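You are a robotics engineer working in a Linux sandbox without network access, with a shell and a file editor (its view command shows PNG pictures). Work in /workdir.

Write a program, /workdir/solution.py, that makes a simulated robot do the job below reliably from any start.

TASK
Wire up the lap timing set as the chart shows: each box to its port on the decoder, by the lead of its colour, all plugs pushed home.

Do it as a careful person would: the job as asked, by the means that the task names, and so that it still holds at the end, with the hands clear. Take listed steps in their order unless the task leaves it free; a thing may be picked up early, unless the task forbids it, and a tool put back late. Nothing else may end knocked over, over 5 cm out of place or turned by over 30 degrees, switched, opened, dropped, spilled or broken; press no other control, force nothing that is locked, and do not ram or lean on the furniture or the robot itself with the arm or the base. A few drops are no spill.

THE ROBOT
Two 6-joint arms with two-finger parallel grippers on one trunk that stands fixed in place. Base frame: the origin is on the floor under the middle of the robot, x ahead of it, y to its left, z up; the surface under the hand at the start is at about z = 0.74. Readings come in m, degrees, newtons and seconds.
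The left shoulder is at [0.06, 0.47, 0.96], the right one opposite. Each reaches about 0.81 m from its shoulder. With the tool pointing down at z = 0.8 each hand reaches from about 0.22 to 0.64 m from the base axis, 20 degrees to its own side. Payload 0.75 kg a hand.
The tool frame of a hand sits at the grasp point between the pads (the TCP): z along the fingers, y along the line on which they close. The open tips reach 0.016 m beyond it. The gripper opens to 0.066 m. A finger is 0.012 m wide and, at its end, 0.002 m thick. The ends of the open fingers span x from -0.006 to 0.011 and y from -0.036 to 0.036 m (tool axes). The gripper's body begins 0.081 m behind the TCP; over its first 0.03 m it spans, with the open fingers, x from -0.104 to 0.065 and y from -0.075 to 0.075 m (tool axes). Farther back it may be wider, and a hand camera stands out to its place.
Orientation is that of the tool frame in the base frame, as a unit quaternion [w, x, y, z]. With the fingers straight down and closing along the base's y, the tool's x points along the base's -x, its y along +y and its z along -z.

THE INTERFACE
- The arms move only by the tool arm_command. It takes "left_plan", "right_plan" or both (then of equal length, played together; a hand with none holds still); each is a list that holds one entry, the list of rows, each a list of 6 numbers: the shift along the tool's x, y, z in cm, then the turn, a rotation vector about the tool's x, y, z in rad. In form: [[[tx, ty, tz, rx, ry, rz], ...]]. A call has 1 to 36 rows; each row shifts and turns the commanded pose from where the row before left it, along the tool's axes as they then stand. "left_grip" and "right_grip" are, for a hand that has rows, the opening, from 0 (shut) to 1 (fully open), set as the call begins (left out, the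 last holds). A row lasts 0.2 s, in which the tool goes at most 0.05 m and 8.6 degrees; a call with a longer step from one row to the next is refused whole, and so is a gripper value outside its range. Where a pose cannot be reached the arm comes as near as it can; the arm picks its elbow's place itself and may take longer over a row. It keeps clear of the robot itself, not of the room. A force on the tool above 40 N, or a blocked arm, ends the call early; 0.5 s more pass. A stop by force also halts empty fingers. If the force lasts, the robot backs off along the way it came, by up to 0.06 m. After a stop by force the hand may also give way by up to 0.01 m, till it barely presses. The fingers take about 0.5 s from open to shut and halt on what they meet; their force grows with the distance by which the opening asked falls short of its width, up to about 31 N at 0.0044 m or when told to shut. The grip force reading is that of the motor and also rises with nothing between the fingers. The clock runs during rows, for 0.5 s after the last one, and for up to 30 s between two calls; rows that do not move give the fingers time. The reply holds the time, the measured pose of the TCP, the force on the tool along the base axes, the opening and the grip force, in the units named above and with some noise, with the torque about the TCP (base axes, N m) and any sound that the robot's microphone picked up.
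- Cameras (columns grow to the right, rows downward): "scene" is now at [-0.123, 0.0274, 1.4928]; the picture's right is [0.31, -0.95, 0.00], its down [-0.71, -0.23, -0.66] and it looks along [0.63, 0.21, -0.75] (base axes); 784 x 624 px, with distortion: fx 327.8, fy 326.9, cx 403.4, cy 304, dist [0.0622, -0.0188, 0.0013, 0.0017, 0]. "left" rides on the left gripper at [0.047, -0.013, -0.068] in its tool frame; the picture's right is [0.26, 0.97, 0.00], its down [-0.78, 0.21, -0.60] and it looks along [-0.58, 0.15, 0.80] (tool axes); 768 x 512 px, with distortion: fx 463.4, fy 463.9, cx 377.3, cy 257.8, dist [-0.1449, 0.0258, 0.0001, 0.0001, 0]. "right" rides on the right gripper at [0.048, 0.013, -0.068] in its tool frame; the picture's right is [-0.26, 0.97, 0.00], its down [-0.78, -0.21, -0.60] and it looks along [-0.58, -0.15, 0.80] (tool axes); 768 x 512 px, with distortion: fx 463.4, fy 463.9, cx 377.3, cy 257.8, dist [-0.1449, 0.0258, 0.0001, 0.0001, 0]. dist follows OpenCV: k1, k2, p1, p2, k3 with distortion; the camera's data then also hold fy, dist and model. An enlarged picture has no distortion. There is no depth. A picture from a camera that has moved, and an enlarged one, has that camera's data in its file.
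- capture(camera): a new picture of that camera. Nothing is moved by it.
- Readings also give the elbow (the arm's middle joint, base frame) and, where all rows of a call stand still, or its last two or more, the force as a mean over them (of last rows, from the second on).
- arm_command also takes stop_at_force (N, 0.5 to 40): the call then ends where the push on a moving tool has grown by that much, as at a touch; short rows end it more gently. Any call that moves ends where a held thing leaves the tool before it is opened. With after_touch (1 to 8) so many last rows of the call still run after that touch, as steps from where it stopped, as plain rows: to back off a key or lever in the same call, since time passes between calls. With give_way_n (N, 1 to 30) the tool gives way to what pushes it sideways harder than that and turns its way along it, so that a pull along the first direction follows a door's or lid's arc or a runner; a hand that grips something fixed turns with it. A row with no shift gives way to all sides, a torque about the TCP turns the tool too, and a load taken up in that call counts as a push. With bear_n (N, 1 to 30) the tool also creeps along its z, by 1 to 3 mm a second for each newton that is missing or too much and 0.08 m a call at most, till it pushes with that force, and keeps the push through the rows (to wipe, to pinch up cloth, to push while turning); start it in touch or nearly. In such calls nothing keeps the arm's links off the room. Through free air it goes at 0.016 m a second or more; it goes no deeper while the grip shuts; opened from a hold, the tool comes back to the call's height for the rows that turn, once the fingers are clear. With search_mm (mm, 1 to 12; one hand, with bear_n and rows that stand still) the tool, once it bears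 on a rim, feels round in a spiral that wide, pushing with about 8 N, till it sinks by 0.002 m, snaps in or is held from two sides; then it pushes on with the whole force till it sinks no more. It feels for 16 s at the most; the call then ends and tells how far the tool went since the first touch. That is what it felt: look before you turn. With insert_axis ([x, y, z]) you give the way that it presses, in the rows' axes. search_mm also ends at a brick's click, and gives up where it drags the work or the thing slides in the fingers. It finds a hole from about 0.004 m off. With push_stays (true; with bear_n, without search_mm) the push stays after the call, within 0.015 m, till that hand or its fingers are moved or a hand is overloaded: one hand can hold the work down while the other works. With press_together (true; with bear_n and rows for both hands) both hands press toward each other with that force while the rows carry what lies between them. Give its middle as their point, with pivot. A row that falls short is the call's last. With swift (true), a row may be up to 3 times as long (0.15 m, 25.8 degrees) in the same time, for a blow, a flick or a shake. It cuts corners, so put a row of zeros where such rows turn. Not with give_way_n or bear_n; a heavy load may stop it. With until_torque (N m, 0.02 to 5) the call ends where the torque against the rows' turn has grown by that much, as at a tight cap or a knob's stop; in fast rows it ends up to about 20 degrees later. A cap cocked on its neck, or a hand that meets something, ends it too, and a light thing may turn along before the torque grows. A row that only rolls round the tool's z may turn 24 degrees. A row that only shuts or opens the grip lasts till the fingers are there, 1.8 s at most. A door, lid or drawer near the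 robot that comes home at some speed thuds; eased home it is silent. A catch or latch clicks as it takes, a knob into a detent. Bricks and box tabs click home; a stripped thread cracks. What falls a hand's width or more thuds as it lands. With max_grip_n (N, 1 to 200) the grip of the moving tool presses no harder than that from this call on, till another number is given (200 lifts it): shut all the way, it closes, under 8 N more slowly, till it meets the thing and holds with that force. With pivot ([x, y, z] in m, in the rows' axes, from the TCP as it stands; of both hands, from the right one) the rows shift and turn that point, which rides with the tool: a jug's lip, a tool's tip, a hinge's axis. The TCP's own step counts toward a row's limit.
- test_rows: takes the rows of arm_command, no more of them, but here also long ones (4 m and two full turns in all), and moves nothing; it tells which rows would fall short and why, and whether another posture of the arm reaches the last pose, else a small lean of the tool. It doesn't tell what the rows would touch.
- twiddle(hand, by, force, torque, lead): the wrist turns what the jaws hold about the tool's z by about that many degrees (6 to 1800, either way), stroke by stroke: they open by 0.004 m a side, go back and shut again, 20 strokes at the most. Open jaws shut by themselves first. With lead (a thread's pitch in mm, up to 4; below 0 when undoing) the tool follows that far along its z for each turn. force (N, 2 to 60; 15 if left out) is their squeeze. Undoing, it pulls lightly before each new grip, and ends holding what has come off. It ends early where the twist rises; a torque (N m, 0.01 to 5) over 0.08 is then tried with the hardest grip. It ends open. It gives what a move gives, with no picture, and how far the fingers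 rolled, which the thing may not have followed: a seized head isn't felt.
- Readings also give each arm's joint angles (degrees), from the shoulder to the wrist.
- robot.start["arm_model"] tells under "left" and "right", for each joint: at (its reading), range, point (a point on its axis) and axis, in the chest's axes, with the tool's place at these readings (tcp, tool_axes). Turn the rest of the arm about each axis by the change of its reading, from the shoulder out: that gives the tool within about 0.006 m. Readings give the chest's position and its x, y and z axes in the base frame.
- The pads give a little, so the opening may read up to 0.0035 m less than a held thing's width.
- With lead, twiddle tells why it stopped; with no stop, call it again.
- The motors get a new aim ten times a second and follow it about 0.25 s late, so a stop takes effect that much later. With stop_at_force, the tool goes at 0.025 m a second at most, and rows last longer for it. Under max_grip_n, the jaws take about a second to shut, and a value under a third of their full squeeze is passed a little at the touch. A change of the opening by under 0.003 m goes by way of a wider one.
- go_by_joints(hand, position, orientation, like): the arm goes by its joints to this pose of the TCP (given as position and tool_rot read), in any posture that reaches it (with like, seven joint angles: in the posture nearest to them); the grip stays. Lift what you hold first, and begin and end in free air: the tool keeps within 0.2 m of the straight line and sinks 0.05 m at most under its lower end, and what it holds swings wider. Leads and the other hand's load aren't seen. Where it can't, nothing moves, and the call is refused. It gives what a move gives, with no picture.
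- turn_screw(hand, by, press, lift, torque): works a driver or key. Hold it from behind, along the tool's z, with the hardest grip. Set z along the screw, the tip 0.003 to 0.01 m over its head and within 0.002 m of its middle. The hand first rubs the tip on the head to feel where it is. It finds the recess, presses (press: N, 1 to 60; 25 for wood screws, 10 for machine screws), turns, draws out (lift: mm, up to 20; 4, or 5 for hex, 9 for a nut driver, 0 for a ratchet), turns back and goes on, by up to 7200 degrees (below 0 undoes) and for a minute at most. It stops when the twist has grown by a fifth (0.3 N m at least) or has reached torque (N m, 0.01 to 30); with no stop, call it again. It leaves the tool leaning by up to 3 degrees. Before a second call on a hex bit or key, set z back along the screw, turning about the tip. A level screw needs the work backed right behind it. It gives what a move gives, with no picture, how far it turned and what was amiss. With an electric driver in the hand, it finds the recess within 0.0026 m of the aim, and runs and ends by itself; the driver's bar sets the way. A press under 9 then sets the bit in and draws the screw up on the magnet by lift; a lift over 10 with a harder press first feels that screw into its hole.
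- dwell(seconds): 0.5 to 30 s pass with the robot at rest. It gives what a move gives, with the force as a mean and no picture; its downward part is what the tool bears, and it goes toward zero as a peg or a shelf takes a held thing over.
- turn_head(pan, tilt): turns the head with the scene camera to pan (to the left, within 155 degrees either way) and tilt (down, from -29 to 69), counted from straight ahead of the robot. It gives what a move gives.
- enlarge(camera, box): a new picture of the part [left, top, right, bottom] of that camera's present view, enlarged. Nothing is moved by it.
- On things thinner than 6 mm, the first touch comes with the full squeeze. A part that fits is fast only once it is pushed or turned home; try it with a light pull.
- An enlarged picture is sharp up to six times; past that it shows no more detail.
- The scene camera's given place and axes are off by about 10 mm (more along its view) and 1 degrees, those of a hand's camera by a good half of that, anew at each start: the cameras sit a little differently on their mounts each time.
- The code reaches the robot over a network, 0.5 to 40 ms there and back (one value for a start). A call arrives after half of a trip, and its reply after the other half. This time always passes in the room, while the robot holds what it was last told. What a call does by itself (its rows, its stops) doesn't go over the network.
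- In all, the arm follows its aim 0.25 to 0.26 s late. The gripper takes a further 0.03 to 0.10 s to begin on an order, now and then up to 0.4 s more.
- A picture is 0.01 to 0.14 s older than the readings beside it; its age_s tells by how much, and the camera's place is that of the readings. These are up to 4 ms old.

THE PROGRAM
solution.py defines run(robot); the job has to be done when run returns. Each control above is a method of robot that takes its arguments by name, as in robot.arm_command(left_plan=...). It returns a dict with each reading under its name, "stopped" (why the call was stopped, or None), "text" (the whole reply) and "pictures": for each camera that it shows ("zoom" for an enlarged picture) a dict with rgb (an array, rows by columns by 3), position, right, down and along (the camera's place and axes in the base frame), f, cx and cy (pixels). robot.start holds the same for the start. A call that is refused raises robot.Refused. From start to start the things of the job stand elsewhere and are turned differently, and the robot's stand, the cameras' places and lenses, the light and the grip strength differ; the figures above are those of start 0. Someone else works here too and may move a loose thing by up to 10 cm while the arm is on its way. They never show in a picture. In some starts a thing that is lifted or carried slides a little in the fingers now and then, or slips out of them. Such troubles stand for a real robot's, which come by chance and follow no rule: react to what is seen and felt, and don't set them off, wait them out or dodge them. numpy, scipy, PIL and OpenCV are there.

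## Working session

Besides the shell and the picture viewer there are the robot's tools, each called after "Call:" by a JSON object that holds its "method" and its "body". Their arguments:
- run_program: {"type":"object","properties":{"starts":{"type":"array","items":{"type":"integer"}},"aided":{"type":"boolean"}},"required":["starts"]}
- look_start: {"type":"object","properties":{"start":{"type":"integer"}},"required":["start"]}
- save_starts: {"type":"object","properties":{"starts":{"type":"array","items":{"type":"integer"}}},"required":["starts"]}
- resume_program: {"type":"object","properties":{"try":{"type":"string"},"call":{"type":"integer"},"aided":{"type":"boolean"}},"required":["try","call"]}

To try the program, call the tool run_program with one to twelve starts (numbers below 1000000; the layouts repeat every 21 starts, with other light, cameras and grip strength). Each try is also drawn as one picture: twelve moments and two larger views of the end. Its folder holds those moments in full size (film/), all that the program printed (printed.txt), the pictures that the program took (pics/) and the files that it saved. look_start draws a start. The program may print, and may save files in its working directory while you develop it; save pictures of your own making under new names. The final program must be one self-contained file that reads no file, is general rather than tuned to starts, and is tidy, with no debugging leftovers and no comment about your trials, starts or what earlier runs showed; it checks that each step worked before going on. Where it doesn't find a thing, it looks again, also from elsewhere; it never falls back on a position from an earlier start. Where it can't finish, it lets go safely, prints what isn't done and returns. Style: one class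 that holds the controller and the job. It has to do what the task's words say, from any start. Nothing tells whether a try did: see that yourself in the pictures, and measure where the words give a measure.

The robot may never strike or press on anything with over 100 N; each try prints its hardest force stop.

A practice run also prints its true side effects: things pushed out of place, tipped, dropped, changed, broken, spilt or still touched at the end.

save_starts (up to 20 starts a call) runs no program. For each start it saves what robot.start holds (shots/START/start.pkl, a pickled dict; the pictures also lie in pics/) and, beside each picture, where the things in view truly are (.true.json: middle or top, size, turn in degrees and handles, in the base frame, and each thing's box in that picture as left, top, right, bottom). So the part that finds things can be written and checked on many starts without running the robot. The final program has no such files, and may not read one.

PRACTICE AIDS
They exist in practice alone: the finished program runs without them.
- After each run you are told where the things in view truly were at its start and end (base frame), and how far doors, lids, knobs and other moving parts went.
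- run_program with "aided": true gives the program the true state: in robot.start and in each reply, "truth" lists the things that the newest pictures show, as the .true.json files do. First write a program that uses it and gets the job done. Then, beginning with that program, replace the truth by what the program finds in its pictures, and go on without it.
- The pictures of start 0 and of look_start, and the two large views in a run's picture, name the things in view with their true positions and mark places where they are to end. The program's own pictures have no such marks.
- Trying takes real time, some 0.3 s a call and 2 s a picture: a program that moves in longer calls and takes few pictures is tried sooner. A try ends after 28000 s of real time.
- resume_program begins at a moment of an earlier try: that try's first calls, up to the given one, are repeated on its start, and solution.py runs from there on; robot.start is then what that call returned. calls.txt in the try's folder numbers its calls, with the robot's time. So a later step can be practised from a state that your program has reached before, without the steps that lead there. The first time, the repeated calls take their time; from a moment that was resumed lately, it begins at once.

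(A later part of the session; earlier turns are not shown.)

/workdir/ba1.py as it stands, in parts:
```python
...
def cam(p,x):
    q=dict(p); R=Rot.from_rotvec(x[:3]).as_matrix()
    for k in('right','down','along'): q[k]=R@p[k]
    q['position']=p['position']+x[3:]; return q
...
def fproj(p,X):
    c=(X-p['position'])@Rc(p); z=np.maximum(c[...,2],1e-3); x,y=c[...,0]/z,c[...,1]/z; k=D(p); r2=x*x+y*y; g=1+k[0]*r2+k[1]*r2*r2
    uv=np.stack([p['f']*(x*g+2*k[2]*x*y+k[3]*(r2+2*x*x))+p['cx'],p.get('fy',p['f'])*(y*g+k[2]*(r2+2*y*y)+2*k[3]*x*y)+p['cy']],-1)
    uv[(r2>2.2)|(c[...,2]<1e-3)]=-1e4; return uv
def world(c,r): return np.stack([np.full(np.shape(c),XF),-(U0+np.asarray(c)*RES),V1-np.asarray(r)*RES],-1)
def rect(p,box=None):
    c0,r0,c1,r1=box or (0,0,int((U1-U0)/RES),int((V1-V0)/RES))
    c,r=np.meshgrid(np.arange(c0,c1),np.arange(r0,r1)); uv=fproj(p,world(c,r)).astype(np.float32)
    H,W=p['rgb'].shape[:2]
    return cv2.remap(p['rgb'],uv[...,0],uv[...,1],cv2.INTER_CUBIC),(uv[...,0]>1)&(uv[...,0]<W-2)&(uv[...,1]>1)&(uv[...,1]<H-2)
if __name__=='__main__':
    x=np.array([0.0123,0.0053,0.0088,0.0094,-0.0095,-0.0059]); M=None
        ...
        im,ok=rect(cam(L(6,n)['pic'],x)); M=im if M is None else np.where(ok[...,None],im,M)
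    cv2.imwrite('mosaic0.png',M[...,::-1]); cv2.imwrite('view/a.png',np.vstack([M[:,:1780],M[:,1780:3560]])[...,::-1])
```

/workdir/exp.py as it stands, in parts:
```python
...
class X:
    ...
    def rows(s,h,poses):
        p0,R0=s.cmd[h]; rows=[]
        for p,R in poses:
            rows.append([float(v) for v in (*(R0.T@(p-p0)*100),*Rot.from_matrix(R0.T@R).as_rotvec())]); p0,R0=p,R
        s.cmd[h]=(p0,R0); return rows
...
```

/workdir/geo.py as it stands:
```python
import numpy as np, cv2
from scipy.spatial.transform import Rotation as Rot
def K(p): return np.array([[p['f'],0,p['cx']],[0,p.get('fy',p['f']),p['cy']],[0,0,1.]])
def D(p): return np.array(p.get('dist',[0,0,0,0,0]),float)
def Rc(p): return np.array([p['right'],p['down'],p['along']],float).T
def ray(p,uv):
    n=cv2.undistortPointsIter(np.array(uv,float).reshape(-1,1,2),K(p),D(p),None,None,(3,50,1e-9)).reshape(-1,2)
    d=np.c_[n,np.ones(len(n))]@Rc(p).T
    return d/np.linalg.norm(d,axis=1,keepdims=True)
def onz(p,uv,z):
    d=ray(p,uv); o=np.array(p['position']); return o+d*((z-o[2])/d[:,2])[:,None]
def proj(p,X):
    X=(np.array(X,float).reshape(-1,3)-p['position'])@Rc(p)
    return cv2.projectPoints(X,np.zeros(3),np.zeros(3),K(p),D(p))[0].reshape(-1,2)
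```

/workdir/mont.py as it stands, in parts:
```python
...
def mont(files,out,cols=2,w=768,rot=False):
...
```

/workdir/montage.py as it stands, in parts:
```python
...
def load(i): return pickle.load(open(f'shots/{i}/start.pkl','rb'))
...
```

View /workdir/view/a.png

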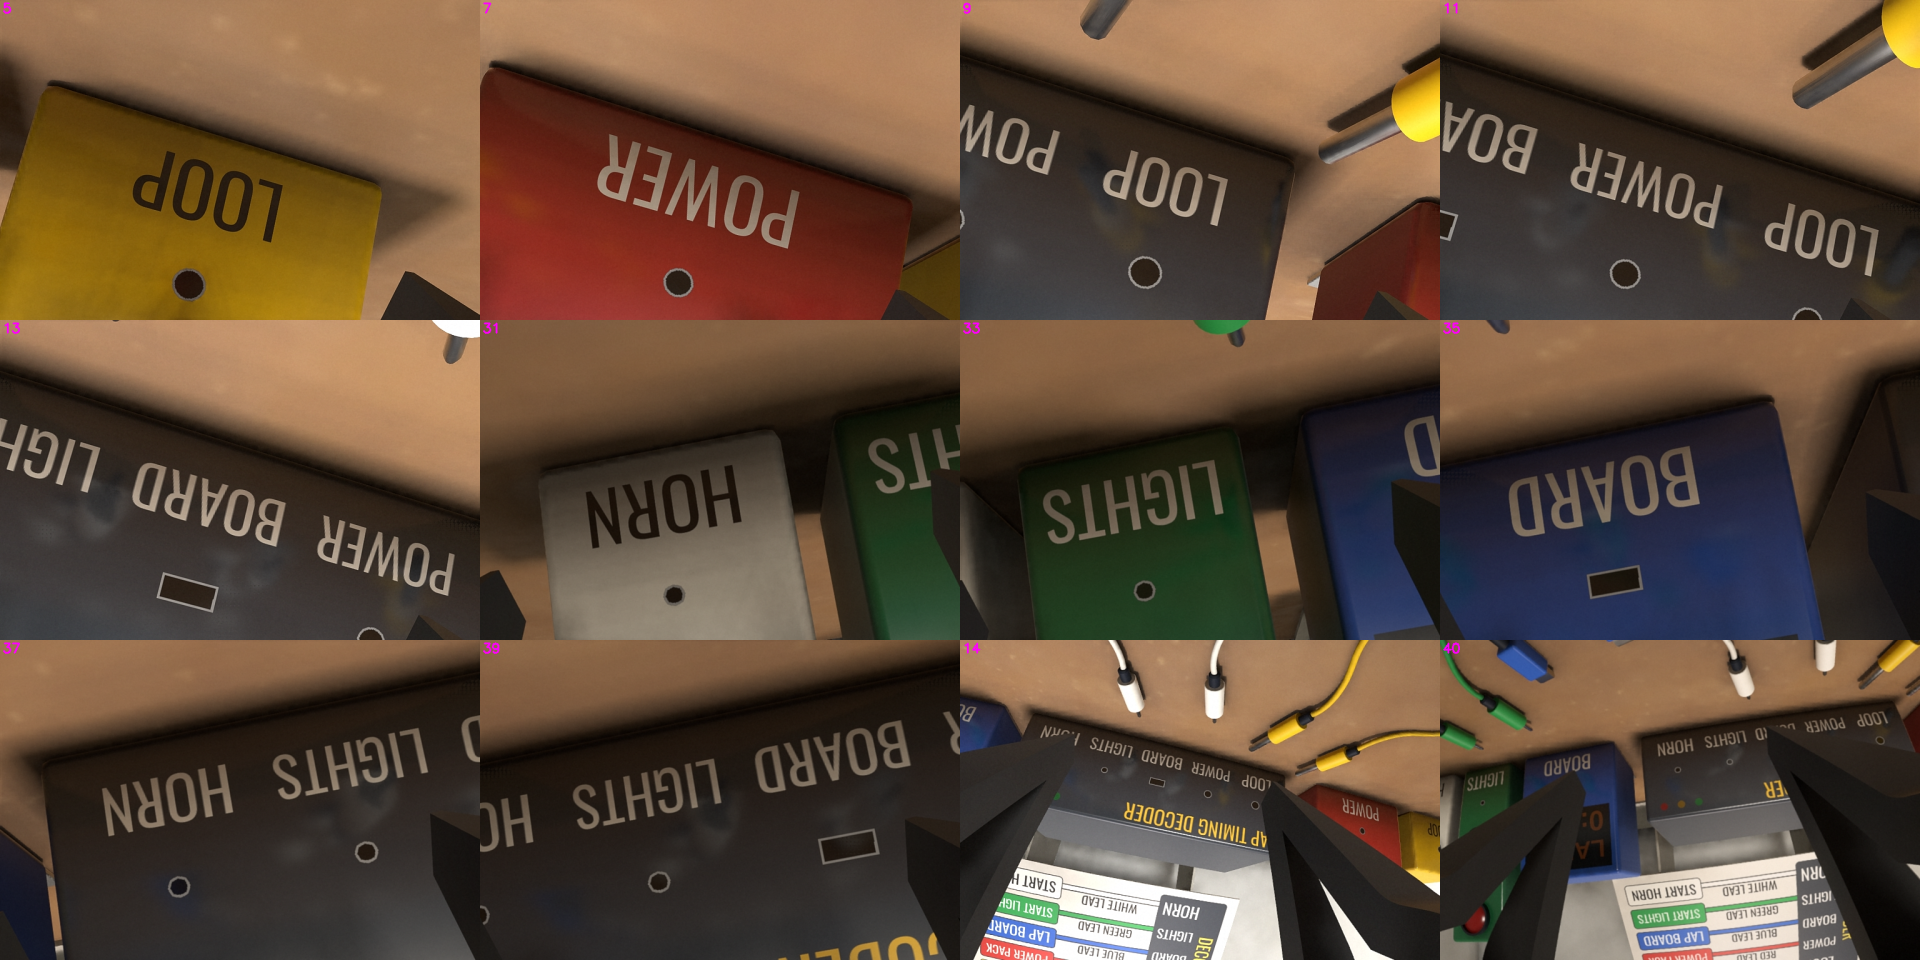

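```bash
cd /workdir; sed -i 's/M\[:,:1780\],M\[:,1780:3560\]/M[:,:1779],M[:,1779:3558]/' ba1.py; python3 ba1.py
```

```text
(no output)
```

View /workdir/view/a.png

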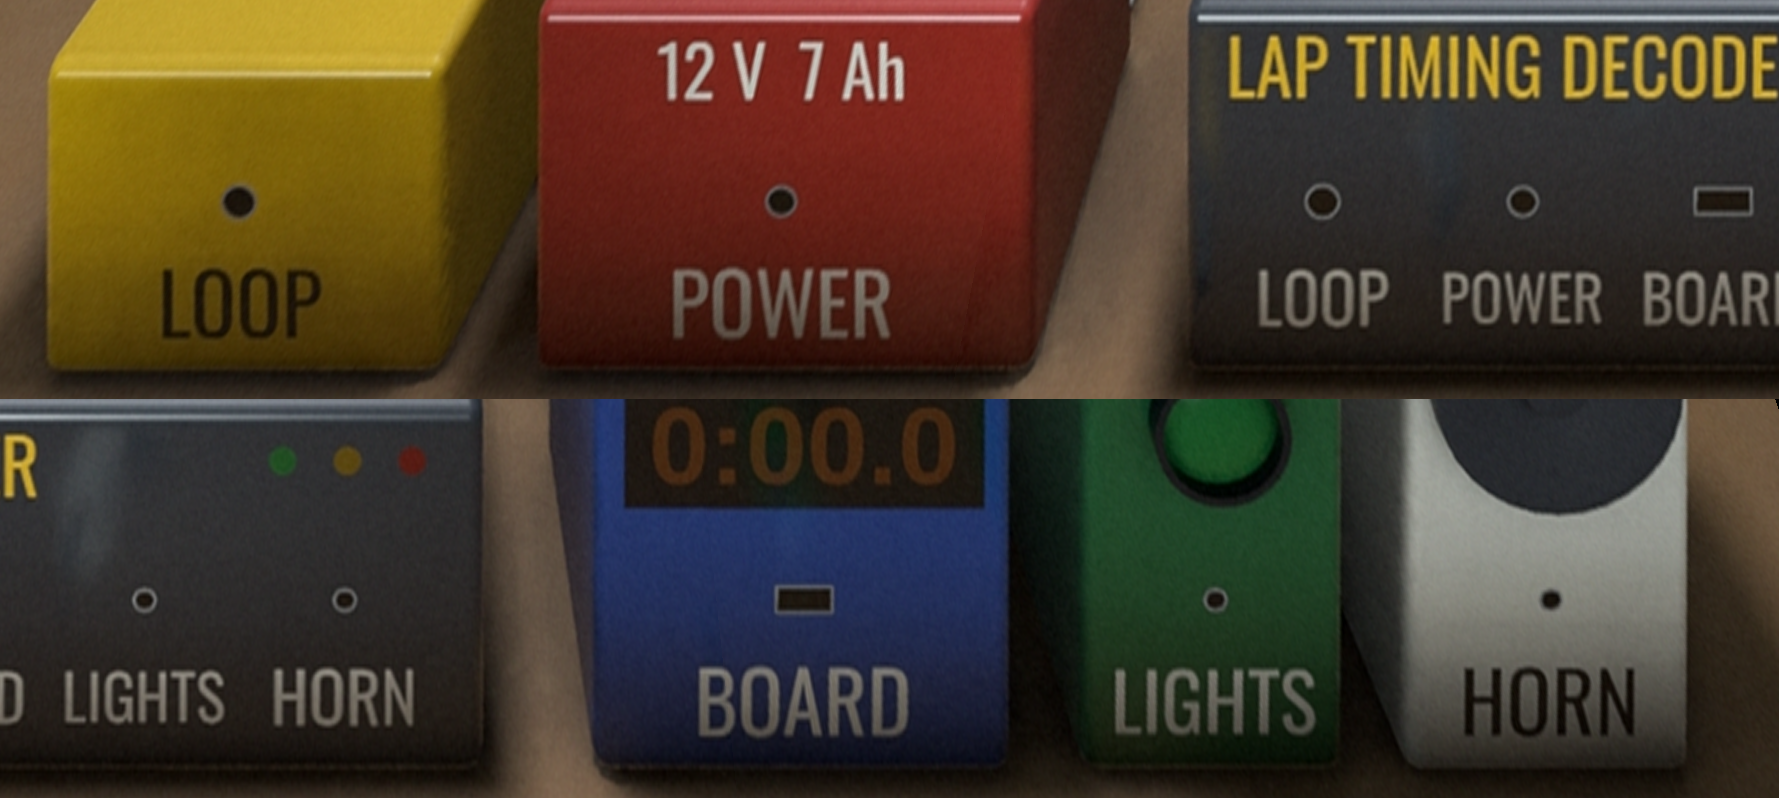

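```bash
cd /workdir; cat > ba2.py <<'E'
from ba1 import *
from scipy.optimize import least_squares
M=cv2.imread('mosaic0.png')[...,::-1]
def hp(im):
    g=cv2.cvtColor(np.ascontiguousarray(im),cv2.COLOR_RGB2GRAY).astype(np.float32); g=np.log(g+15); return cv2.GaussianBlur(g,(0,0),1.0)-cv2.GaussianBlur(g,(0,0),8)
G=hp(M)
PORT=[239,781,1322,1523,1723,1924,2124,2583,2994,3330]
WORD=[(162,321,4),(672,890,5),(1258,1389,4),(1442,1602,5),(1644,1803,5),(1844,2003,6),(2053,2193,4),(2478,2688,5),(2894,3095,6),(3244,3414,4)]
words=[(a-8,255,b+8,348) for a,b,n in WORD]
F=[]
for a,b,n in WORD:
    for i in range(n): F.append((int(a+(b-a)*i/n)-7,260,int(a+(b-a)*(i+1)/n)+7,345))
NL=len(F)
for i,c in enumerate(PORT): w=38 if i in(4,7) else 24; F.append((c-w,177,c+w+1,226))
for a in list(range(1228,1800,49))+[655,735,800,850]: F.append((a-5,30,a+60,108))
for a in (2061,2126,2191): F.append((a-22,40,a+23,85))
for a in (2425,2525,2625,2680): F.append((a,2,a+70,95))
FC=np.array([[(f[0]+f[2]-1)/2,(f[1]+f[3]-1)/2] for f in F]); FX=world(FC[:,0],FC[:,1])
def match(p,boxes,rad,thr):
    out=[]
    for i,b in enumerate(boxes):
        c=np.array([(b[0]+b[2]-1)/2,(b[1]+b[3]-1)/2]); uv=fproj(p,world(*c)[None])[0]
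        if not(0<uv[0]<p['rgb'].shape[1] and 0<uv[1]<p['rgb'].shape[0]): continue
        m=rad+16; im,ok=rect(p,(b[0]-m,b[1]-m,b[2]+m,b[3]+m)); g=hp(im)[16:-16,16:-16]
        S=cv2.matchTemplate(g,G[b[1]:b[3],b[0]:b[2]],cv2.TM_CCOEFF_NORMED); _,s,_,(x,y)=cv2.minMaxLoc(S)
        if s<thr or x in(0,2*rad) or y in(0,2*rad) or not ok[16+y:16+y+b[3]-b[1],16+x:16+x+b[2]-b[0]].all(): continue
        d=lambda a,b_,c_:.5*(a-c_)/(a-2*b_+c_)
        q=c+[x-rad+d(*S[y,x-1:x+2]),y-rad+d(*S[y-1:y+2,x])]
        out.append((i,world(*c),fproj(p,world(*q)[None])[0],s))
    return out
def pnp(p0,ms,x,sig):
    X=np.array([m[1] for m in ms]);U=np.array([m[2] for m in ms]); sig=sig*p0['f']/463
    o=least_squares(lambda x:np.r_[((fproj(cam(p0,x),X)-U)/sig).ravel(),x[:3]/.06,x[3:]/.02],x,loss='soft_l1',x_scale=.01); return o.x,np.sqrt(np.mean(o.fun[:-6]**2))*sig
def register(p0,x0=np.zeros(6)):
    best=None
    for dz in (0,-.012,.012):
        x=x0+[0,0,0,dz,0,0]
        ms=match(cam(p0,x),words,110,.42)
        if not ms: continue
        x,_=pnp(p0,ms,x,1.5)
        for rad,thr in((14,.5),(8,.6),(4,.7),(3,.75)):
            ms=match(cam(p0,x),F,rad,thr)
            if len(ms)<3: break
            x,e=pnp(p0,ms,x,.3)
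        if len(ms)>=4 and (best is None or len(ms)>len(best[1])): best=(x,ms,e)
        if best and len(best[1])>=8: break
    return best
if __name__=='__main__':
    out={}
    for n in range(1,56):
        r=L(6,n); p=r['pic']; b=register(p,np.array([0.0123,0.0053,0.0088,0.0094,-0.0095,-0.0059]) if n<4 else np.zeros(6))
        if b: out[n]=b
        print(n,end=' ') if not b else None
    print('failed'); print({n:(len(b[1]),round(b[2],2)) for n,b in out.items()}.__repr__().replace('np.float64',''))
    pickle.dump(out,open('reg6.pkl','wb'))
E
time python3 ba2.py
cat > ba3.py <<'E'
from ba2 import *
reg=pickle.load(open('reg6.pkl','rb')); ns=[n for n in reg if reg[n][2]<1]
P={n:L(6,n)['pic'] for n in ns}
grp={n:(1 if n<4 else n-1 if (4<=n<14 or 30<=n<40) and n%2 else n) for n in ns}; gs=sorted(set(grp.values()))
for n in ns: P[n]={k:v for k,v in P[n].items() if k!='rgb'}
g0={g:[n for n in ns if grp[n]==g][0] for g in gs}
nf=len(F)
def un(z): return z[:6*len(gs)].reshape(-1,6),z[6*len(gs):].reshape(-1,3)
def res(z):
    xs,d=un(z); X=FX+d; o=[]
    for n in ns:
        ms=reg[n][1]; o.append(((fproj(cam(P[n],xs[gs.index(grp[n])]),X[[m[0] for m in ms]])-[m[2] for m in ms])/(.08 if 'dist' in P[n] else .15)).ravel())
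    dec=NL+np.arange(2,7)
    o+= [d[:,0]/.00003,d[:,1:].ravel()/.003,(X[dec,1]-X[dec[2],1]-[.1,.05,0,-.05,-.1])/.0002,(X[dec,2]-X[dec,2].mean())/.0002]
    return np.concatenate(o)
o=least_squares(res,np.r_[np.concatenate([reg[g0[g]][0] for g in gs]),np.zeros(3*nf)],loss='soft_l1',x_scale=.001,max_nfev=25)
xs,d=un(o.x); print(np.median(np.abs(o.fun)))
print('ports',(FX+d)[NL:NL+10]*1000); print('dz letters',d[:NL,2]*1000); print('dy letters',d[:NL,1]*1000); print('dz other',d[NL:,2]*1000); print('dx',d[:,0]*1000)
pickle.dump(({n:xs[gs.index(grp[n])] for n in ns},d),open('ba6.pkl','wb'))
E
time python3 ba3.py
```

```text
20 27 47 49 50 53 55 failed
{1: (19, (0.05)), 2: (44, (0.02)), 3: (23, (0.04)), 4: (7, (0.09)), 5: (5, (0.13)), 6: (16, (0.32)), 7: (6, (0.09)), 8: (29, (0.32)), 9: (7, (0.19)), 10: (37, (0.31)), 11: (12, (0.2)), 12: (35, (0.28)), 13: (13, (0.13)), 14: (43, (0.14)), 15: (37, (0.13)), 16: (28, (0.14)), 17: (25, (0.08)), 18: (34, (0.13)), 19: (11, (0.23)), 21: (5, (0.05)), 22: (11, (0.15)), 23: (14, (0.22)), 24: (17, (0.28)), 25: (14, (0.21)), 26: (11, (0.11)), 28: (33, (0.17)), 29: (13, (0.2)), 30: (12, (0.09)), 31: (7, (0.12)), 32: (16, (0.06)), 33: (7, (0.09)), 34: (26, (0.23)), 35: (6, (0.13)), 36: (31, (0.29)), 37: (12, (0.36)), 38: (33, (0.32)), 39: (14, (0.38)), 40: (11, (0.18)), 41: (27, (0.12)), 42: (30, (0.15)), 43: (13, (0.13)), 44: (26, (0.15)), 45: (10, (0.11)), 46: (5, (0.03)), 48: (10, (0.1)), 51: (12, (0.14)), 52: (11, (0.13)), 54: (25, (0.21))}
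0.34492793389340193
ports [[ 526.908  419.641  784.783]
 [ 526.692  284.45   785.117]
 [ 526.484  149.411  785.243]
 [ 526.512   99.235  785.244]
 [ 526.668   49.303  785.147]
 [ 526.661   -0.873  785.145]
 [ 526.631  -50.813  785.109]
 [ 526.688 -165.608  784.962]
 [ 526.901 -268.516  784.786]
 [ 526.978 -352.655  784.601]]
dz letters [ 0.025 -0.045 -0.061 -0.046 -0.039 -0.06  -0.047 -0.019 -0.014 -0.153 -0.083 -0.083 -0.107 -0.106 -0.087 -0.092 -0.108 -0.096 -0.063 -0.063 -0.092 -0.046 -0.054 -0.159 -0.095 -0.106 -0.082 -0.119
 -0.074 -0.029 -0.07  -0.055 -0.1   -0.098 -0.074 -0.112 -0.115 -0.134 -0.134 -0.164 -0.184 -0.188 -0.173 -0.206 -0.273 -0.229 -0.248 -0.248]
dy letters [-0.559 -0.515 -0.461 -0.444 -0.282 -0.236 -0.223 -0.214 -0.196 -0.02  -0.014 -0.011  0.018  0.01   0.03   0.026  0.02   0.04   0.02   0.043  0.045  0.057  0.078  0.079  0.079  0.089  0.092  0.087
  0.104  0.094  0.096  0.106  0.111  0.099 -0.01  -0.007  0.008 -0.017 -0.058 -0.077 -0.111 -0.141 -0.126 -0.108 -0.215 -0.227 -0.229 -0.214]
dz other [ 0.033  0.367  0.493  0.494  0.397  0.395  0.359  0.212  0.036 -0.149 -0.082 -0.103 -0.077 -0.028 -0.004 -0.035 -0.016  0.001 -0.002 -0.01   0.002  0.015 -0.016 -0.108 -0.019 -0.021 -0.042 -0.092
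 -0.043 -0.061 -0.116 -0.03  -0.081]
dx [-0.019  0.012  0.021  0.027  0.014  0.002 -0.001  0.     0.007 -0.001  0.001 -0.001  0.011  0.013  0.002  0.007  0.011  0.008  0.008  0.009  0.01   0.011  0.016 -0.009  0.002  0.008  0.004  0.005
  0.003 -0.015 -0.006 -0.008  0.003 -0.011 -0.011 -0.013  0.004  0.002  0.004 -0.001  0.009  0.013  0.02   0.017  0.013  0.017  0.011 -0.012 -0.092 -0.308 -0.516 -0.488 -0.332 -0.339 -0.369 -0.312
 -0.099 -0.022  0.016  0.01   0.007  0.007 -0.002  0.004 -0.005 -0.006 -0.002  0.004 -0.004 -0.006 -0.001  0.008  0.008 -0.007  0.04   0.002 -0.     0.026  0.017 -0.001  0.001]
real	0m20.366s
user	0m19.044s
sys	0m2.109s

real	0m24.016s
user	0m28.700s
sys	0m0.160s
```

```bash
cd /workdir; sed -i 's#o+= \[d\[:,0\]/.00003,#sd=np.full(nf,.00003); sd[NL:NL+10]=.002\n    o+= [(d[NL:NL+10,0]-d[NL:NL+10,0].mean())/.00003,d[:,0]/sd,#' ba3.py; sed -i 's/^print(.ports.*/print("ports",((FX+d)[NL:NL+10]*1000).ravel()); print("dz",[round(d[:NL,2][i]*1000,2) for i in range(0,NL,4)],d[NL+10::4,2]*1000)/' ba3.py; python3 ba3.py | sed 's/np.float64//g'
cat > km.py <<'E'
from ba1 import *; from kin import Arm,J as JI; from montage import load
from scipy.optimize import least_squares
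xs,d=pickle.load(open('ba6.pkl','rb')); reg=pickle.load(open('reg6.pkl','rb'))
s=load(0); g=np.array([0,0,-1.])
for h,ns in(('left',range(4,30)),('right',range(30,56))):
    a=Arm(s['arm_model'][h]); rows=[]
    for n in ns:
        r=L(6,n)
        if n not in xs or 'dist' not in r['pic']: continue
        q=np.radians(np.array(r['state'][h+'_joint angles'])[JI]); p,R,Jm,P=a.fk(q); c=r['pic']['position']
        Jc=np.vstack([Jm[3:],np.cross(Jm[3:].T,c-P).T])
        tq=np.zeros(6)
        for m,x,k in((.8,(P[1]+P[2])/2,2),(.6,P[3],3),(.4,P[4],4),(.8,p-.11*R[:,2]-.01*R[:,0],6)):
            tq[:k]+=m*9.81*np.einsum('ij,ij->i',Jm[3:].T,np.cross(x-P,g))[:k]
        rows.append((n,q,Jc,R,tq,xs[n],len(reg[n][1])))
        print(n,np.round(np.degrees(q)),'rot',np.round(np.degrees(xs[n][:3]),2),'tr',np.round(xs[n][3:]*1000,1),len(reg[n][1]),np.round(tq[1:],2))
    for useg in(0,1):
        def A(r):
            Z=np.zeros((3,3)); return np.hstack([r[2],np.block([[r[3],Z],[Z,r[3]]]),r[2]*r[4]*useg,np.eye(6)])
        W=np.r_[[1/np.radians(.2)]*3,[1/.0007]*3]; pr=np.r_[[.04]*6,[.01]*3,[.005]*3,[.02]*6,[.003]*3,[.002]*3]
        AA=np.vstack([A(r)*W[:,None] for r in rows]+[np.diag(1/pr)]); b=np.concatenate([r[5]*W for r in rows]+[np.zeros(24)])
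        th=np.linalg.lstsq(AA,b,rcond=None)[0]; E=np.array([r[5]-A(r)@th for r in rows])
        print(h,'off',np.degrees(th[:6]),'mount',np.degrees(th[6:9]),th[9:12]*1000,'comp',np.degrees(th[12:18]),'rms',np.degrees(E[:,:3].std(0)),E[:,3:].std(0)*1000)
E
python3 km.py
```

```text
0.3261855715052775
ports [ 526.658  419.571  784.946  526.639  284.44   785.159  526.613  149.453  785.221  526.573   99.245  785.235  526.645   49.304  785.162  526.632   -0.876  785.149  526.618  -50.811  785.109  526.644
 -165.614  784.969  526.72  -268.488  784.867  526.8   -352.641  784.656]
dz [(0.09), (0.0), (0.02), (-0.09), (-0.1), (-0.09), (-0.09), (-0.07), (-0.1), (-0.13), (-0.19), (-0.28)] [-0.063  0.01   0.006  0.018 -0.042 -0.13 ]
4 [  13.   16.  140. -158.   22.  169.] rot [-1.14 -1.41  2.03] tr [-16.8   6.7 -14.4] 7 [ 5.52  2.45  0.05 -0.54  0.  ]
6 [  36.   22.  127. -108.   25.  137.] rot [-1.42  1.98  1.49] tr [-11.9   6.   -3.5] 16 [ 6.45  2.87  0.16 -0.4   0.  ]
8 [ 51.  32. 106. -76.  34. 114.] rot [-1.6   1.66  1.17] tr [-10.2   5.4  -3.5] 29 [ 8.01  3.49  0.28 -0.22  0.  ]
10 [ 55.  38.  95. -67.  38. 106.] rot [-1.62  1.53  1.06] tr [-9.7  5.2 -3.6] 37 [ 8.77  3.8   0.33 -0.15  0.  ]
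12 [ 58.  44.  83. -60.  44. 100.] rot [-1.63  1.47  1.02] tr [-9.   5.  -3.5] 35 [ 9.49  4.09  0.38 -0.09  0.  ]
14 [ 66.  31.  90. -41.  53.  90.] rot [-1.52  1.24  1.18] tr [-9.4  4.5 -2.8] 43 [ 8.64  4.21  0.37 -0.01 -0.  ]
15 [ 57.  13. 119. -49.  31.  81.] rot [-1.41  1.16  1.33] tr [-9.2  4.8 -3. ] 37 [ 6.55  3.82  0.23  0.06 -0.  ]
16 [ 50.   4. 131. -53.  33.  93.] rot [-1.64  1.07  1.34] tr [-11.1   4.6  -2.8] 28 [ 5.37  3.59  0.25 -0.03 -0.  ]
17 [ 26.  -9. 147. -37.  10.  47.] rot [-1.6   0.16  1.5 ] tr [-8.4  4.7 -2.9] 25 [3.87 3.61 0.06 0.32 0.  ]
18 [ 46.  18. 113. 122. -33.  92.] rot [-0.33 -0.41  2.33] tr [-4.1  1.4  1.2] 34 [7.01 3.8  0.21 0.02 0.  ]
19 [ 14.  14. 134.  60. -11. 132.] rot [-0.88 -1.45  2.17] tr [-3.6  1.3  3.4] 11 [5.69 2.9  0.05 0.26 0.  ]
21 [ 34.  24. 124.  83. -21. 125.] rot [-0.3  -0.11  2.46] tr [-0.8  0.9  4.7] 5 [6.62 2.76 0.11 0.23 0.  ]
22 [ 40.  25. 114. 118. -41. 113.] rot [ 0.14 -0.9   2.3 ] tr [-3.6  3.4  1.9] 11 [7.19 3.26 0.23 0.16 0.  ]
23 [ 48.  35. 102. 114. -32. 103.] rot [-0.27 -0.53  2.38] tr [-2.6  2.2  1.9] 14 [8.2  3.43 0.2  0.09 0.  ]
24 [ 52.  40.  85. 133. -59. 108.] rot [ 0.25 -0.63  2.17] tr [-2.9  3.5  1.7] 17 [9.04 3.89 0.32 0.13 0.  ]
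25 [ 56.  47.  79. 129. -43.  91.] rot [-0.2  -0.3   2.23] tr [-2.7  1.3  0.8] 14 [9.63 4.03 0.27 0.02 0.  ]
26 [ 59.  55.  62. 135. -50.  85.] rot [-0.22 -0.1   2.12] tr [-2.7  1.4  0.2] 11 [10.42  4.38  0.3  -0.03  0.  ]
28 [ 56.  35.  96. 114. -41. 104.] rot [-0.41 -0.7   2.25] tr [-3.   1.7  2.1] 33 [8.58 3.8  0.29 0.13 0.  ]
29 [ 45.  35.  98. 135. -32.  80.] rot [-0.15 -0.34  2.25] tr [-3.9  1.1  0.8] 13 [ 8.46  3.66  0.16 -0.04  0.  ]
left off [-0.488 -0.431  0.206  1.154 -0.89   0.574] mount [-0.004  0.572 -0.148] [ 4.866  5.195 -2.291] comp [ 0.  0.  0.  0. -0. -0.] rms [0.138 0.686 0.069] [1.215 0.422 2.213]
left off [-0.321 -0.928  0.902  0.949 -0.882  0.901] mount [-0.027  0.602 -0.162] [ 4.984  5.136 -2.025] comp [ 0.     0.044 -0.143 -0.133 -0.717  0.008] rms [0.156 0.654 0.082] [1.235 0.485 2.235]
30 [  25.   18.  136. -132.   23.  154.] rot [-2.67 -1.6   5.03] tr [-18.4   7.1  -8.6] 12 [ 5.82  2.6   0.1  -0.49  0.  ]
32 [  38.   22.  126. -104.   26.  135.] rot [-2.34 -1.76  5.28] tr [-17.6   7.8  -7. ] 16 [ 6.53  2.89  0.18 -0.39  0.  ]
34 [ 50.  31. 109. -78.  33. 117.] rot [-2.01 -0.3   5.28] tr [-14.4   8.3   0.6] 26 [ 7.82  3.42  0.27 -0.24  0.  ]
36 [ 58.  44.  82. -60.  44. 100.] rot [-1.91 -1.04  4.98] tr [-13.7   8.3   2.1] 31 [ 9.5   4.1   0.38 -0.09  0.  ]
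38 [ 61.  51.  67. -53.  50.  93.] rot [-1.91 -1.5   4.69] tr [-13.5   8.3   2.4] 33 [10.29  4.43  0.43 -0.02  0.  ]
40 [ 66.  31.  90. -42.  53.  91.] rot [-3.65 -0.27  0.52] tr [-8.  32.6  6.5] 11 [ 8.65  4.2   0.37 -0.02 -0.  ]
41 [ 57.  13. 119. -49.  31.  82.] rot [-1.13 -1.5   5.23] tr [-11.9   5.7   1.6] 27 [ 6.53  3.84  0.24  0.06 -0.  ]
42 [ 50.   4. 131. -54.  33.  93.] rot [-1.44 -0.99  5.4 ] tr [-11.2   6.2   1.2] 30 [ 5.36  3.6   0.25 -0.03 -0.  ]
43 [ 26.  -9. 147. -38.  10.  47.] rot [-1.63 -1.98  5.72] tr [-8.6  2.1 -0.1] 13 [3.85 3.6  0.06 0.32 0.  ]
44 [ 46.  18. 114. 123. -33.  91.] rot [-3.85 -1.04  3.54] tr [-9.1  4.7  5.4] 26 [7.   3.8  0.21 0.01 0.  ]
45 [ 14.  13. 133.  65. -10. 126.] rot [-3.31 -0.76  4.42] tr [-5.3  6.1  4. ] 10 [5.7  2.95 0.05 0.23 0.  ]
46 [ 20.  21. 132.  72. -22. 137.] rot [-3.01 -0.44  4.77] tr [-4.6  6.4  5.2] 5 [6.   2.46 0.1  0.28 0.  ]
48 [ 40.  25. 114. 118. -41. 114.] rot [-3.64 -0.1   3.94] tr [-7.3  5.3  6.5] 10 [7.17 3.23 0.23 0.16 0.  ]
51 [ 56.  47.  78. 129. -44.  92.] rot [-3.7  -1.25  3.37] tr [-10.8   5.2   6.5] 12 [9.66 4.03 0.27 0.02 0.  ]
52 [ 59.  55.  62. 135. -51.  85.] rot [-3.66  0.18  3.14] tr [-8.3  4.7  8.6] 11 [10.41  4.37  0.3  -0.02  0.  ]
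54 [ 56.  36.  95. 114. -42. 104.] rot [-3.7  -1.55  3.21] tr [-10.5   5.6   7.1] 25 [8.63 3.81 0.3  0.13 0.  ]
right off [-0.205 -0.043 -0.837 -1.761 -0.951 -3.426] mount [ 0.03  -0.248 -0.296] [  2.483   4.117 -17.238] comp [ 0. -0.  0.  0. -0. -0.] rms [0.655 0.694 1.108] [1.686 5.771 2.393]
right off [-0.022  1.186  0.2   -2.359 -0.957 -3.129] mount [ 0.004 -0.297 -0.286] [  2.557   4.162 -17.648] comp [ 0.    -0.08  -0.294  3.393 -0.617 -0.221] rms [0.786 0.707 1.055] [1.675 5.512 2.049]
```

```bash
cd /workdir; cat > km2.py <<'E'
from ba2 import *; from kin import Arm,J as JI; from montage import load
xs,d=pickle.load(open('ba6.pkl','rb')); reg=pickle.load(open('reg6.pkl','rb'))
s=load(0); g=np.array([0,0,-1.])
for h,ns in(('left',range(4,30)),('right',range(30,56))):
    a=Arm(s['arm_model'][h]); rows=[]
    for n in ns:
        r=L(6,n)
        if n not in xs or 'dist' not in r['pic'] or n==40: continue
        q=np.radians(np.array(r['state'][h+'_joint angles'])[JI]); p,R,Jm,P=a.fk(q); c=r['pic']['position']
        Jc=np.vstack([Jm[3:],np.cross(Jm[3:].T,c-P).T])
        tq=np.zeros(6)
        for m,x,k in((.8,(P[1]+P[2])/2,2),(.6,P[3],3),(.4,P[4],4),(.8,p-.11*R[:,2]-.01*R[:,0],6)):
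            tq[:k]+=m*9.81*np.einsum('ij,ij->i',Jm[3:].T,np.cross(x-P,g))[:k]
        X=(FX+d)[[m[0] for m in reg[n][1]]]; f=lambda x:fproj(cam(r['pic'],x),X).ravel()/.15
        Jp=np.array([(f(xs[n]+e)-f(xs[n]))/1e-6 for e in np.eye(6)*1e-6]).T
        rows.append((n,q,Jc,R,tq,xs[n],np.linalg.inv(Jp.T@Jp)))
    for useg in(0,1):
        def A(r):
            Z=np.zeros((3,3)); return np.hstack([r[2],np.block([[r[3],Z],[Z,r[3]]]),r[2]*r[4]*useg,r[2]*np.tanh(r[4]/.05)*useg,np.eye(6)])
        Ws=[np.linalg.inv(np.linalg.cholesky(r[6]+r[2]@r[2].T*np.radians(.1)**2+np.diag([0,0,0,1,1,1])*1e-4**2)) for r in rows]
        pr=np.r_[[.04]*6,[.01]*3,[.005]*3,[.02]*6,[.01]*6,[.003]*3,[.002]*3]
        AA=np.vstack([W@A(r) for W,r in zip(Ws,rows)]+[np.diag(1/pr)]); b=np.concatenate([W@r[5] for W,r in zip(Ws,rows)]+[np.zeros(30)])
        th=np.linalg.lstsq(AA,b,rcond=None)[0]; E=np.array([r[5]-A(r)@th for r in rows])
        print(h,'off',np.degrees(th[:6]),'mount',np.degrees(th[6:9]),th[9:12]*1000,'\n comp',np.degrees(th[12:18]),'play',np.degrees(th[18:24]),'chi',np.std(AA@th-b))
    for r,e in zip(rows,E): print(r[0],np.round(np.degrees(e[:3]),2),np.round(e[3:]*1000,1),'sd',np.round(np.degrees(np.sqrt(np.diag(r[6])[:3])),2))
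E
python3 km2.py
```

```text
left off [-0.267 -0.136  0.357  0.777 -1.254  1.071] mount [-0.346  0.737 -0.158] [4.118 5.863 0.763] 
 comp [-0.  0.  0. -0.  0. -0.] play [-0.  0.  0.  0. -0. -0.] chi 0.7051395739552635
left off [-0.216 -0.332  0.497  0.7   -1.24   1.129] mount [-0.337  0.74  -0.158] [4.136 5.819 0.948] 
 comp [-0.     0.022 -0.04   0.035 -0.032  0.   ] play [ 0.    -0.021  0.031  0.043 -0.01   0.002] chi 0.6963782243950678
4 [-0.08 -3.45  0.15] [ -3.7   0.2 -10.3] sd [0.06 0.92 0.19]
6 [0.   0.12 0.06] [0.1 0.  0.5] sd [0.01 0.14 0.02]
8 [-0.01  0.05  0.01] [0.2 0.  0.3] sd [0.01 0.1  0.02]
10 [ 0.    0.03 -0.01] [0.2 0.1 0.1] sd [0.01 0.07 0.01]
12 [0.01 0.06 0.04] [0.3 0.1 0.3] sd [0.01 0.08 0.02]
14 [ 0.02  0.02 -0.02] [0.1 0.  0. ] sd [0.01 0.08 0.02]
15 [ 0.02 -0.11  0.01] [-0.3 -0.4 -0.6] sd [0.02 0.08 0.03]
16 [ 0.03 -0.06 -0.02] [-0.5  0.1 -0.2] sd [0.01 0.11 0.02]
17 [-0.03 -0.17 -0.03] [-0.3  0.3 -0.8] sd [0.01 0.12 0.02]
18 [0.04 0.03 0.02] [-0.4 -0.3  0. ] sd [0.01 0.03 0.01]
19 [-0.21  0.03 -0.07] [ 0.3  0.7 -0.1] sd [0.07 0.09 0.03]
21 [0.16 1.15 0.15] [ 2.6 -0.7  1.5] sd [  2.37 106.85   0.44]
22 [ 0.02  0.01 -0.03] [-0.2 -0.  -0.4] sd [0.02 0.04 0.02]
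23 [0.01 0.15 0.03] [0.5 0.3 0. ] sd [0.05 0.1  0.03]
24 [ 0.01  0.01 -0.03] [-0.2  0.   0. ] sd [0.02 0.03 0.03]
25 [ 0.04  0.04 -0.02] [ 0.1 -0.3  0. ] sd [0.05 0.1  0.04]
26 [ 0.04  0.03 -0.03] [-0.1  0.2 -0.1] sd [0.1  0.11 0.06]
28 [ 0.05 -0.02  0.01] [-0.1 -0.1  0.1] sd [0.01 0.03 0.01]
29 [ 0.   -0.15 -0.07] [-0.2 -0.4  0.4] sd [0.04 0.06 0.03]
right off [ 0.927 -0.104  0.214 -2.074 -1.493 -2.57 ] mount [ 0.23  -0.037 -0.187] [ 1.336  2.104 -3.205] 
 comp [ 0.  0. -0.  0. -0.  0.] play [ 0. -0. -0.  0. -0.  0.] chi 0.9364637556372443
right off [ 0.99  -0.055  0.586 -2.172 -1.466 -2.655] mount [ 0.189 -0.047 -0.195] [ 1.296  2.262 -2.997] 
 comp [ 0.    -0.005 -0.11   0.481  0.391 -0.012] play [-0.    -0.003  0.037  0.182 -0.04  -0.058] chi 0.9023214383787983
30 [-0.22 -2.67 -0.12] [-3.2  0.  -7.3] sd [0.05 0.56 0.07]
32 [-0.14 -2.22 -0.01] [-2.7  0.1 -6.3] sd [0.03 0.49 0.04]
34 [-0.01  0.05  0.04] [0.  0.  0.2] sd [0.01 0.1  0.02]
36 [-0.02  0.12  0.04] [ 0.4 -0.3  0.5] sd [0.01 0.1  0.01]
38 [-0.07 -0.01 -0.04] [ 0.6 -0.4  0.2] sd [0.01 0.08 0.02]
41 [ 0.12  0.12 -0.07] [-0.   0.5  0.1] sd [0.02 0.1  0.03]
42 [-0.    0.01  0.03] [-0.2  0.2 -0. ] sd [0.01 0.12 0.02]
43 [ 0.2  -0.19  0.45] [ 0.1 -2.  -1.2] sd [0.11 0.17 0.2 ]
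44 [-0.06  0.01 -0.07] [-0.4 -0.  -0.1] sd [0.01 0.04 0.01]
45 [0.26 0.21 0.13] [ 0.6 -0.8 -1. ] sd [0.09 0.13 0.05]
46 [0.41 0.07 0.34] [ 1.1 -0.6 -0.7] sd [0.1  0.14 0.13]
48 [-0.01  0.02  0.05] [-0.  -0.2 -0.2] sd [0.08 0.13 0.05]
51 [-0.07  0.04 -0.08] [-0.1  0.1 -0. ] sd [0.06 0.1  0.05]
52 [-0.08  1.5  -0.09] [ 3.1 -0.1  1.9] sd [ 0.85 31.21  1.  ]
54 [ 0.01 -0.06 -0.07] [0.  0.1 0.2] sd [0.02 0.04 0.01]
```

```bash
cd /workdir
cat > ba4.py <<'E'
from ba2 import *; from kin import Arm,J as JI; from montage import load
xs,d=pickle.load(open('ba6.pkl','rb')); reg=pickle.load(open('reg6.pkl','rb'))
s=load(0); arms={h:Arm(s['arm_model'][h]) for h in('left','right')}
TH={'left':np.r_[np.radians([-0.267,-0.136,0.357,0.777,-1.254,1.071,-0.346,0.737,-0.158]),np.array([4.118,5.863,0.763])/1e3],
'right':np.r_[np.radians([0.927,-0.104,0.214,-2.074,-1.493,-2.57,0.23,-0.037,-0.187]),np.array([1.336,2.104,-3.205])/1e3]}
def prior(r,h):
    q=np.radians(np.array(r['state'][h+'_joint angles'])[JI]); p,R,Jm,P=arms[h].fk(q); c=r['pic']['position']; th=TH[h]
    return np.vstack([Jm[3:],np.cross(Jm[3:].T,c-P).T])@th[:6]+np.r_[R@th[6:9],R@th[9:]]
def refined(n):
    r=L(6,n); h='left' if n<30 else 'right'; x0=prior(r,h); p=r['pic']; x=x0
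    for rad,thr in((10,.6),(4,.7),(3,.7)):
        ms=match(cam(p,x),F,rad,thr); X=(FX+d)[[m[0] for m in ms]]; U=np.array([m[2] for m in ms])
        x=least_squares(lambda x:np.r_[((fproj(cam(p,x),X)-U)/(.15*p['f']/463)).ravel(),(x-x0)[:3]/.002,(x-x0)[3:]/.001],x,loss='soft_l1',x_scale=.001).x
    return cam(p,x)
if __name__=='__main__':
    TXT='LOOP POWER LOOP POWER BOARD LIGHTS HORN BOARD LIGHTS HORN'.split(); PIC=[5,7,9,11,13,39,37,35,33,31]
    out=[];S=.00005
    for i,(t,n) in enumerate(zip(TXT,PIC)):
        p=refined(n); P=(FX+d)[NL+i].copy(); dx=P[0]-XF
        u,v=np.meshgrid(np.arange(-640,641)*S,-np.arange(-160,801)*S)
        X=np.stack([np.where(v>-.01,P[0],XF),P[1]-u,P[2]+v],-1); uv=fproj(p,X).astype(np.float32)
        im=cv2.remap(p['rgb'],uv[...,0],uv[...,1],cv2.INTER_CUBIC); out.append(im)
    pickle.dump(out,open('labels.pkl','wb'))
    from mont import mont; mont([o[...,::-1] for o in out],'view/a.png',5,380)
    # plugs rectified
    tr=pickle.load(open('runs/003_start0/20_right.pkl','rb'))['truth']; ims=[]
    for n,name,k in((23,'yellow plug',0),(24,'yellow plug',1),(25,'white plug',0),(26,'white plug',1),(44,'green plug',0),(45,'green plug',1),(54,'blue plug',0),(19,'red plug',1)):
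        h='left' if n<30 else 'right'; r=L(6,n); p=cam(r['pic'],prior(r,h)); t=[t for t in tr if t['name']==name][k]; a=np.radians(t['yaw']+90)
        u,v=np.meshgrid(np.arange(-400,401)*1e-4,np.arange(-130,131)*1e-4)
        X=np.array(t['centre'])+u[...,None]*[np.cos(a),np.sin(a),0]+v[...,None]*[np.sin(a),-np.cos(a),0]; uv=fproj(p,X).astype(np.float32)
        im=cv2.remap(p['rgb'],uv[...,0],uv[...,1],cv2.INTER_CUBIC); im[::50,::50]=255; ims.append(im[...,::-1]); print(name,p['position']-t['centre'])
    mont(ims,'view/b.png',2,801)
E
python3 ba4.py
```

```text
Traceback (most recent call last):
  File "/workdir/ba4.py", line 19, in <module>
    p=refined(n); P=(FX+d)[NL+i].copy(); dx=P[0]-XF
  File "/workdir/ba4.py", line 13, in refined
    x=least_squares(lambda x:np.r_[((fproj(cam(p,x),X)-U)/(.15*p['f']/463)).ravel(),(x-x0)[:3]/.002,(x-x0)[3:]/.001],x,loss='soft_l1',x_scale=.001).x
      ~~~~~~~~~~~~~^^^^^^^^^^^^^^^^^^^^^^^^^^^^^^^^^^^^^^^^^^^^^^^^^^^^^^^^^^^^^^^^^^^^^^^^^^^^^^^^^^^^^^^^^^^^^^^^^^^^^^^^^^^^^^^^^^^^^^^^^^^^^^^^
  File "/workdir/ba4.py", line 13, in <lambda>
    x=least_squares(lambda x:np.r_[((fproj(cam(p,x),X)-U)/(.15*p['f']/463)).ravel(),(x-x0)[:3]/.002,(x-x0)[3:]/.001],x,loss='soft_l1',x_scale=.001).x
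                                     ~~~~~~~~~~~~~~~~~^~
ValueError: operands could not be broadcast together with shapes (0,2) (0,) 
```

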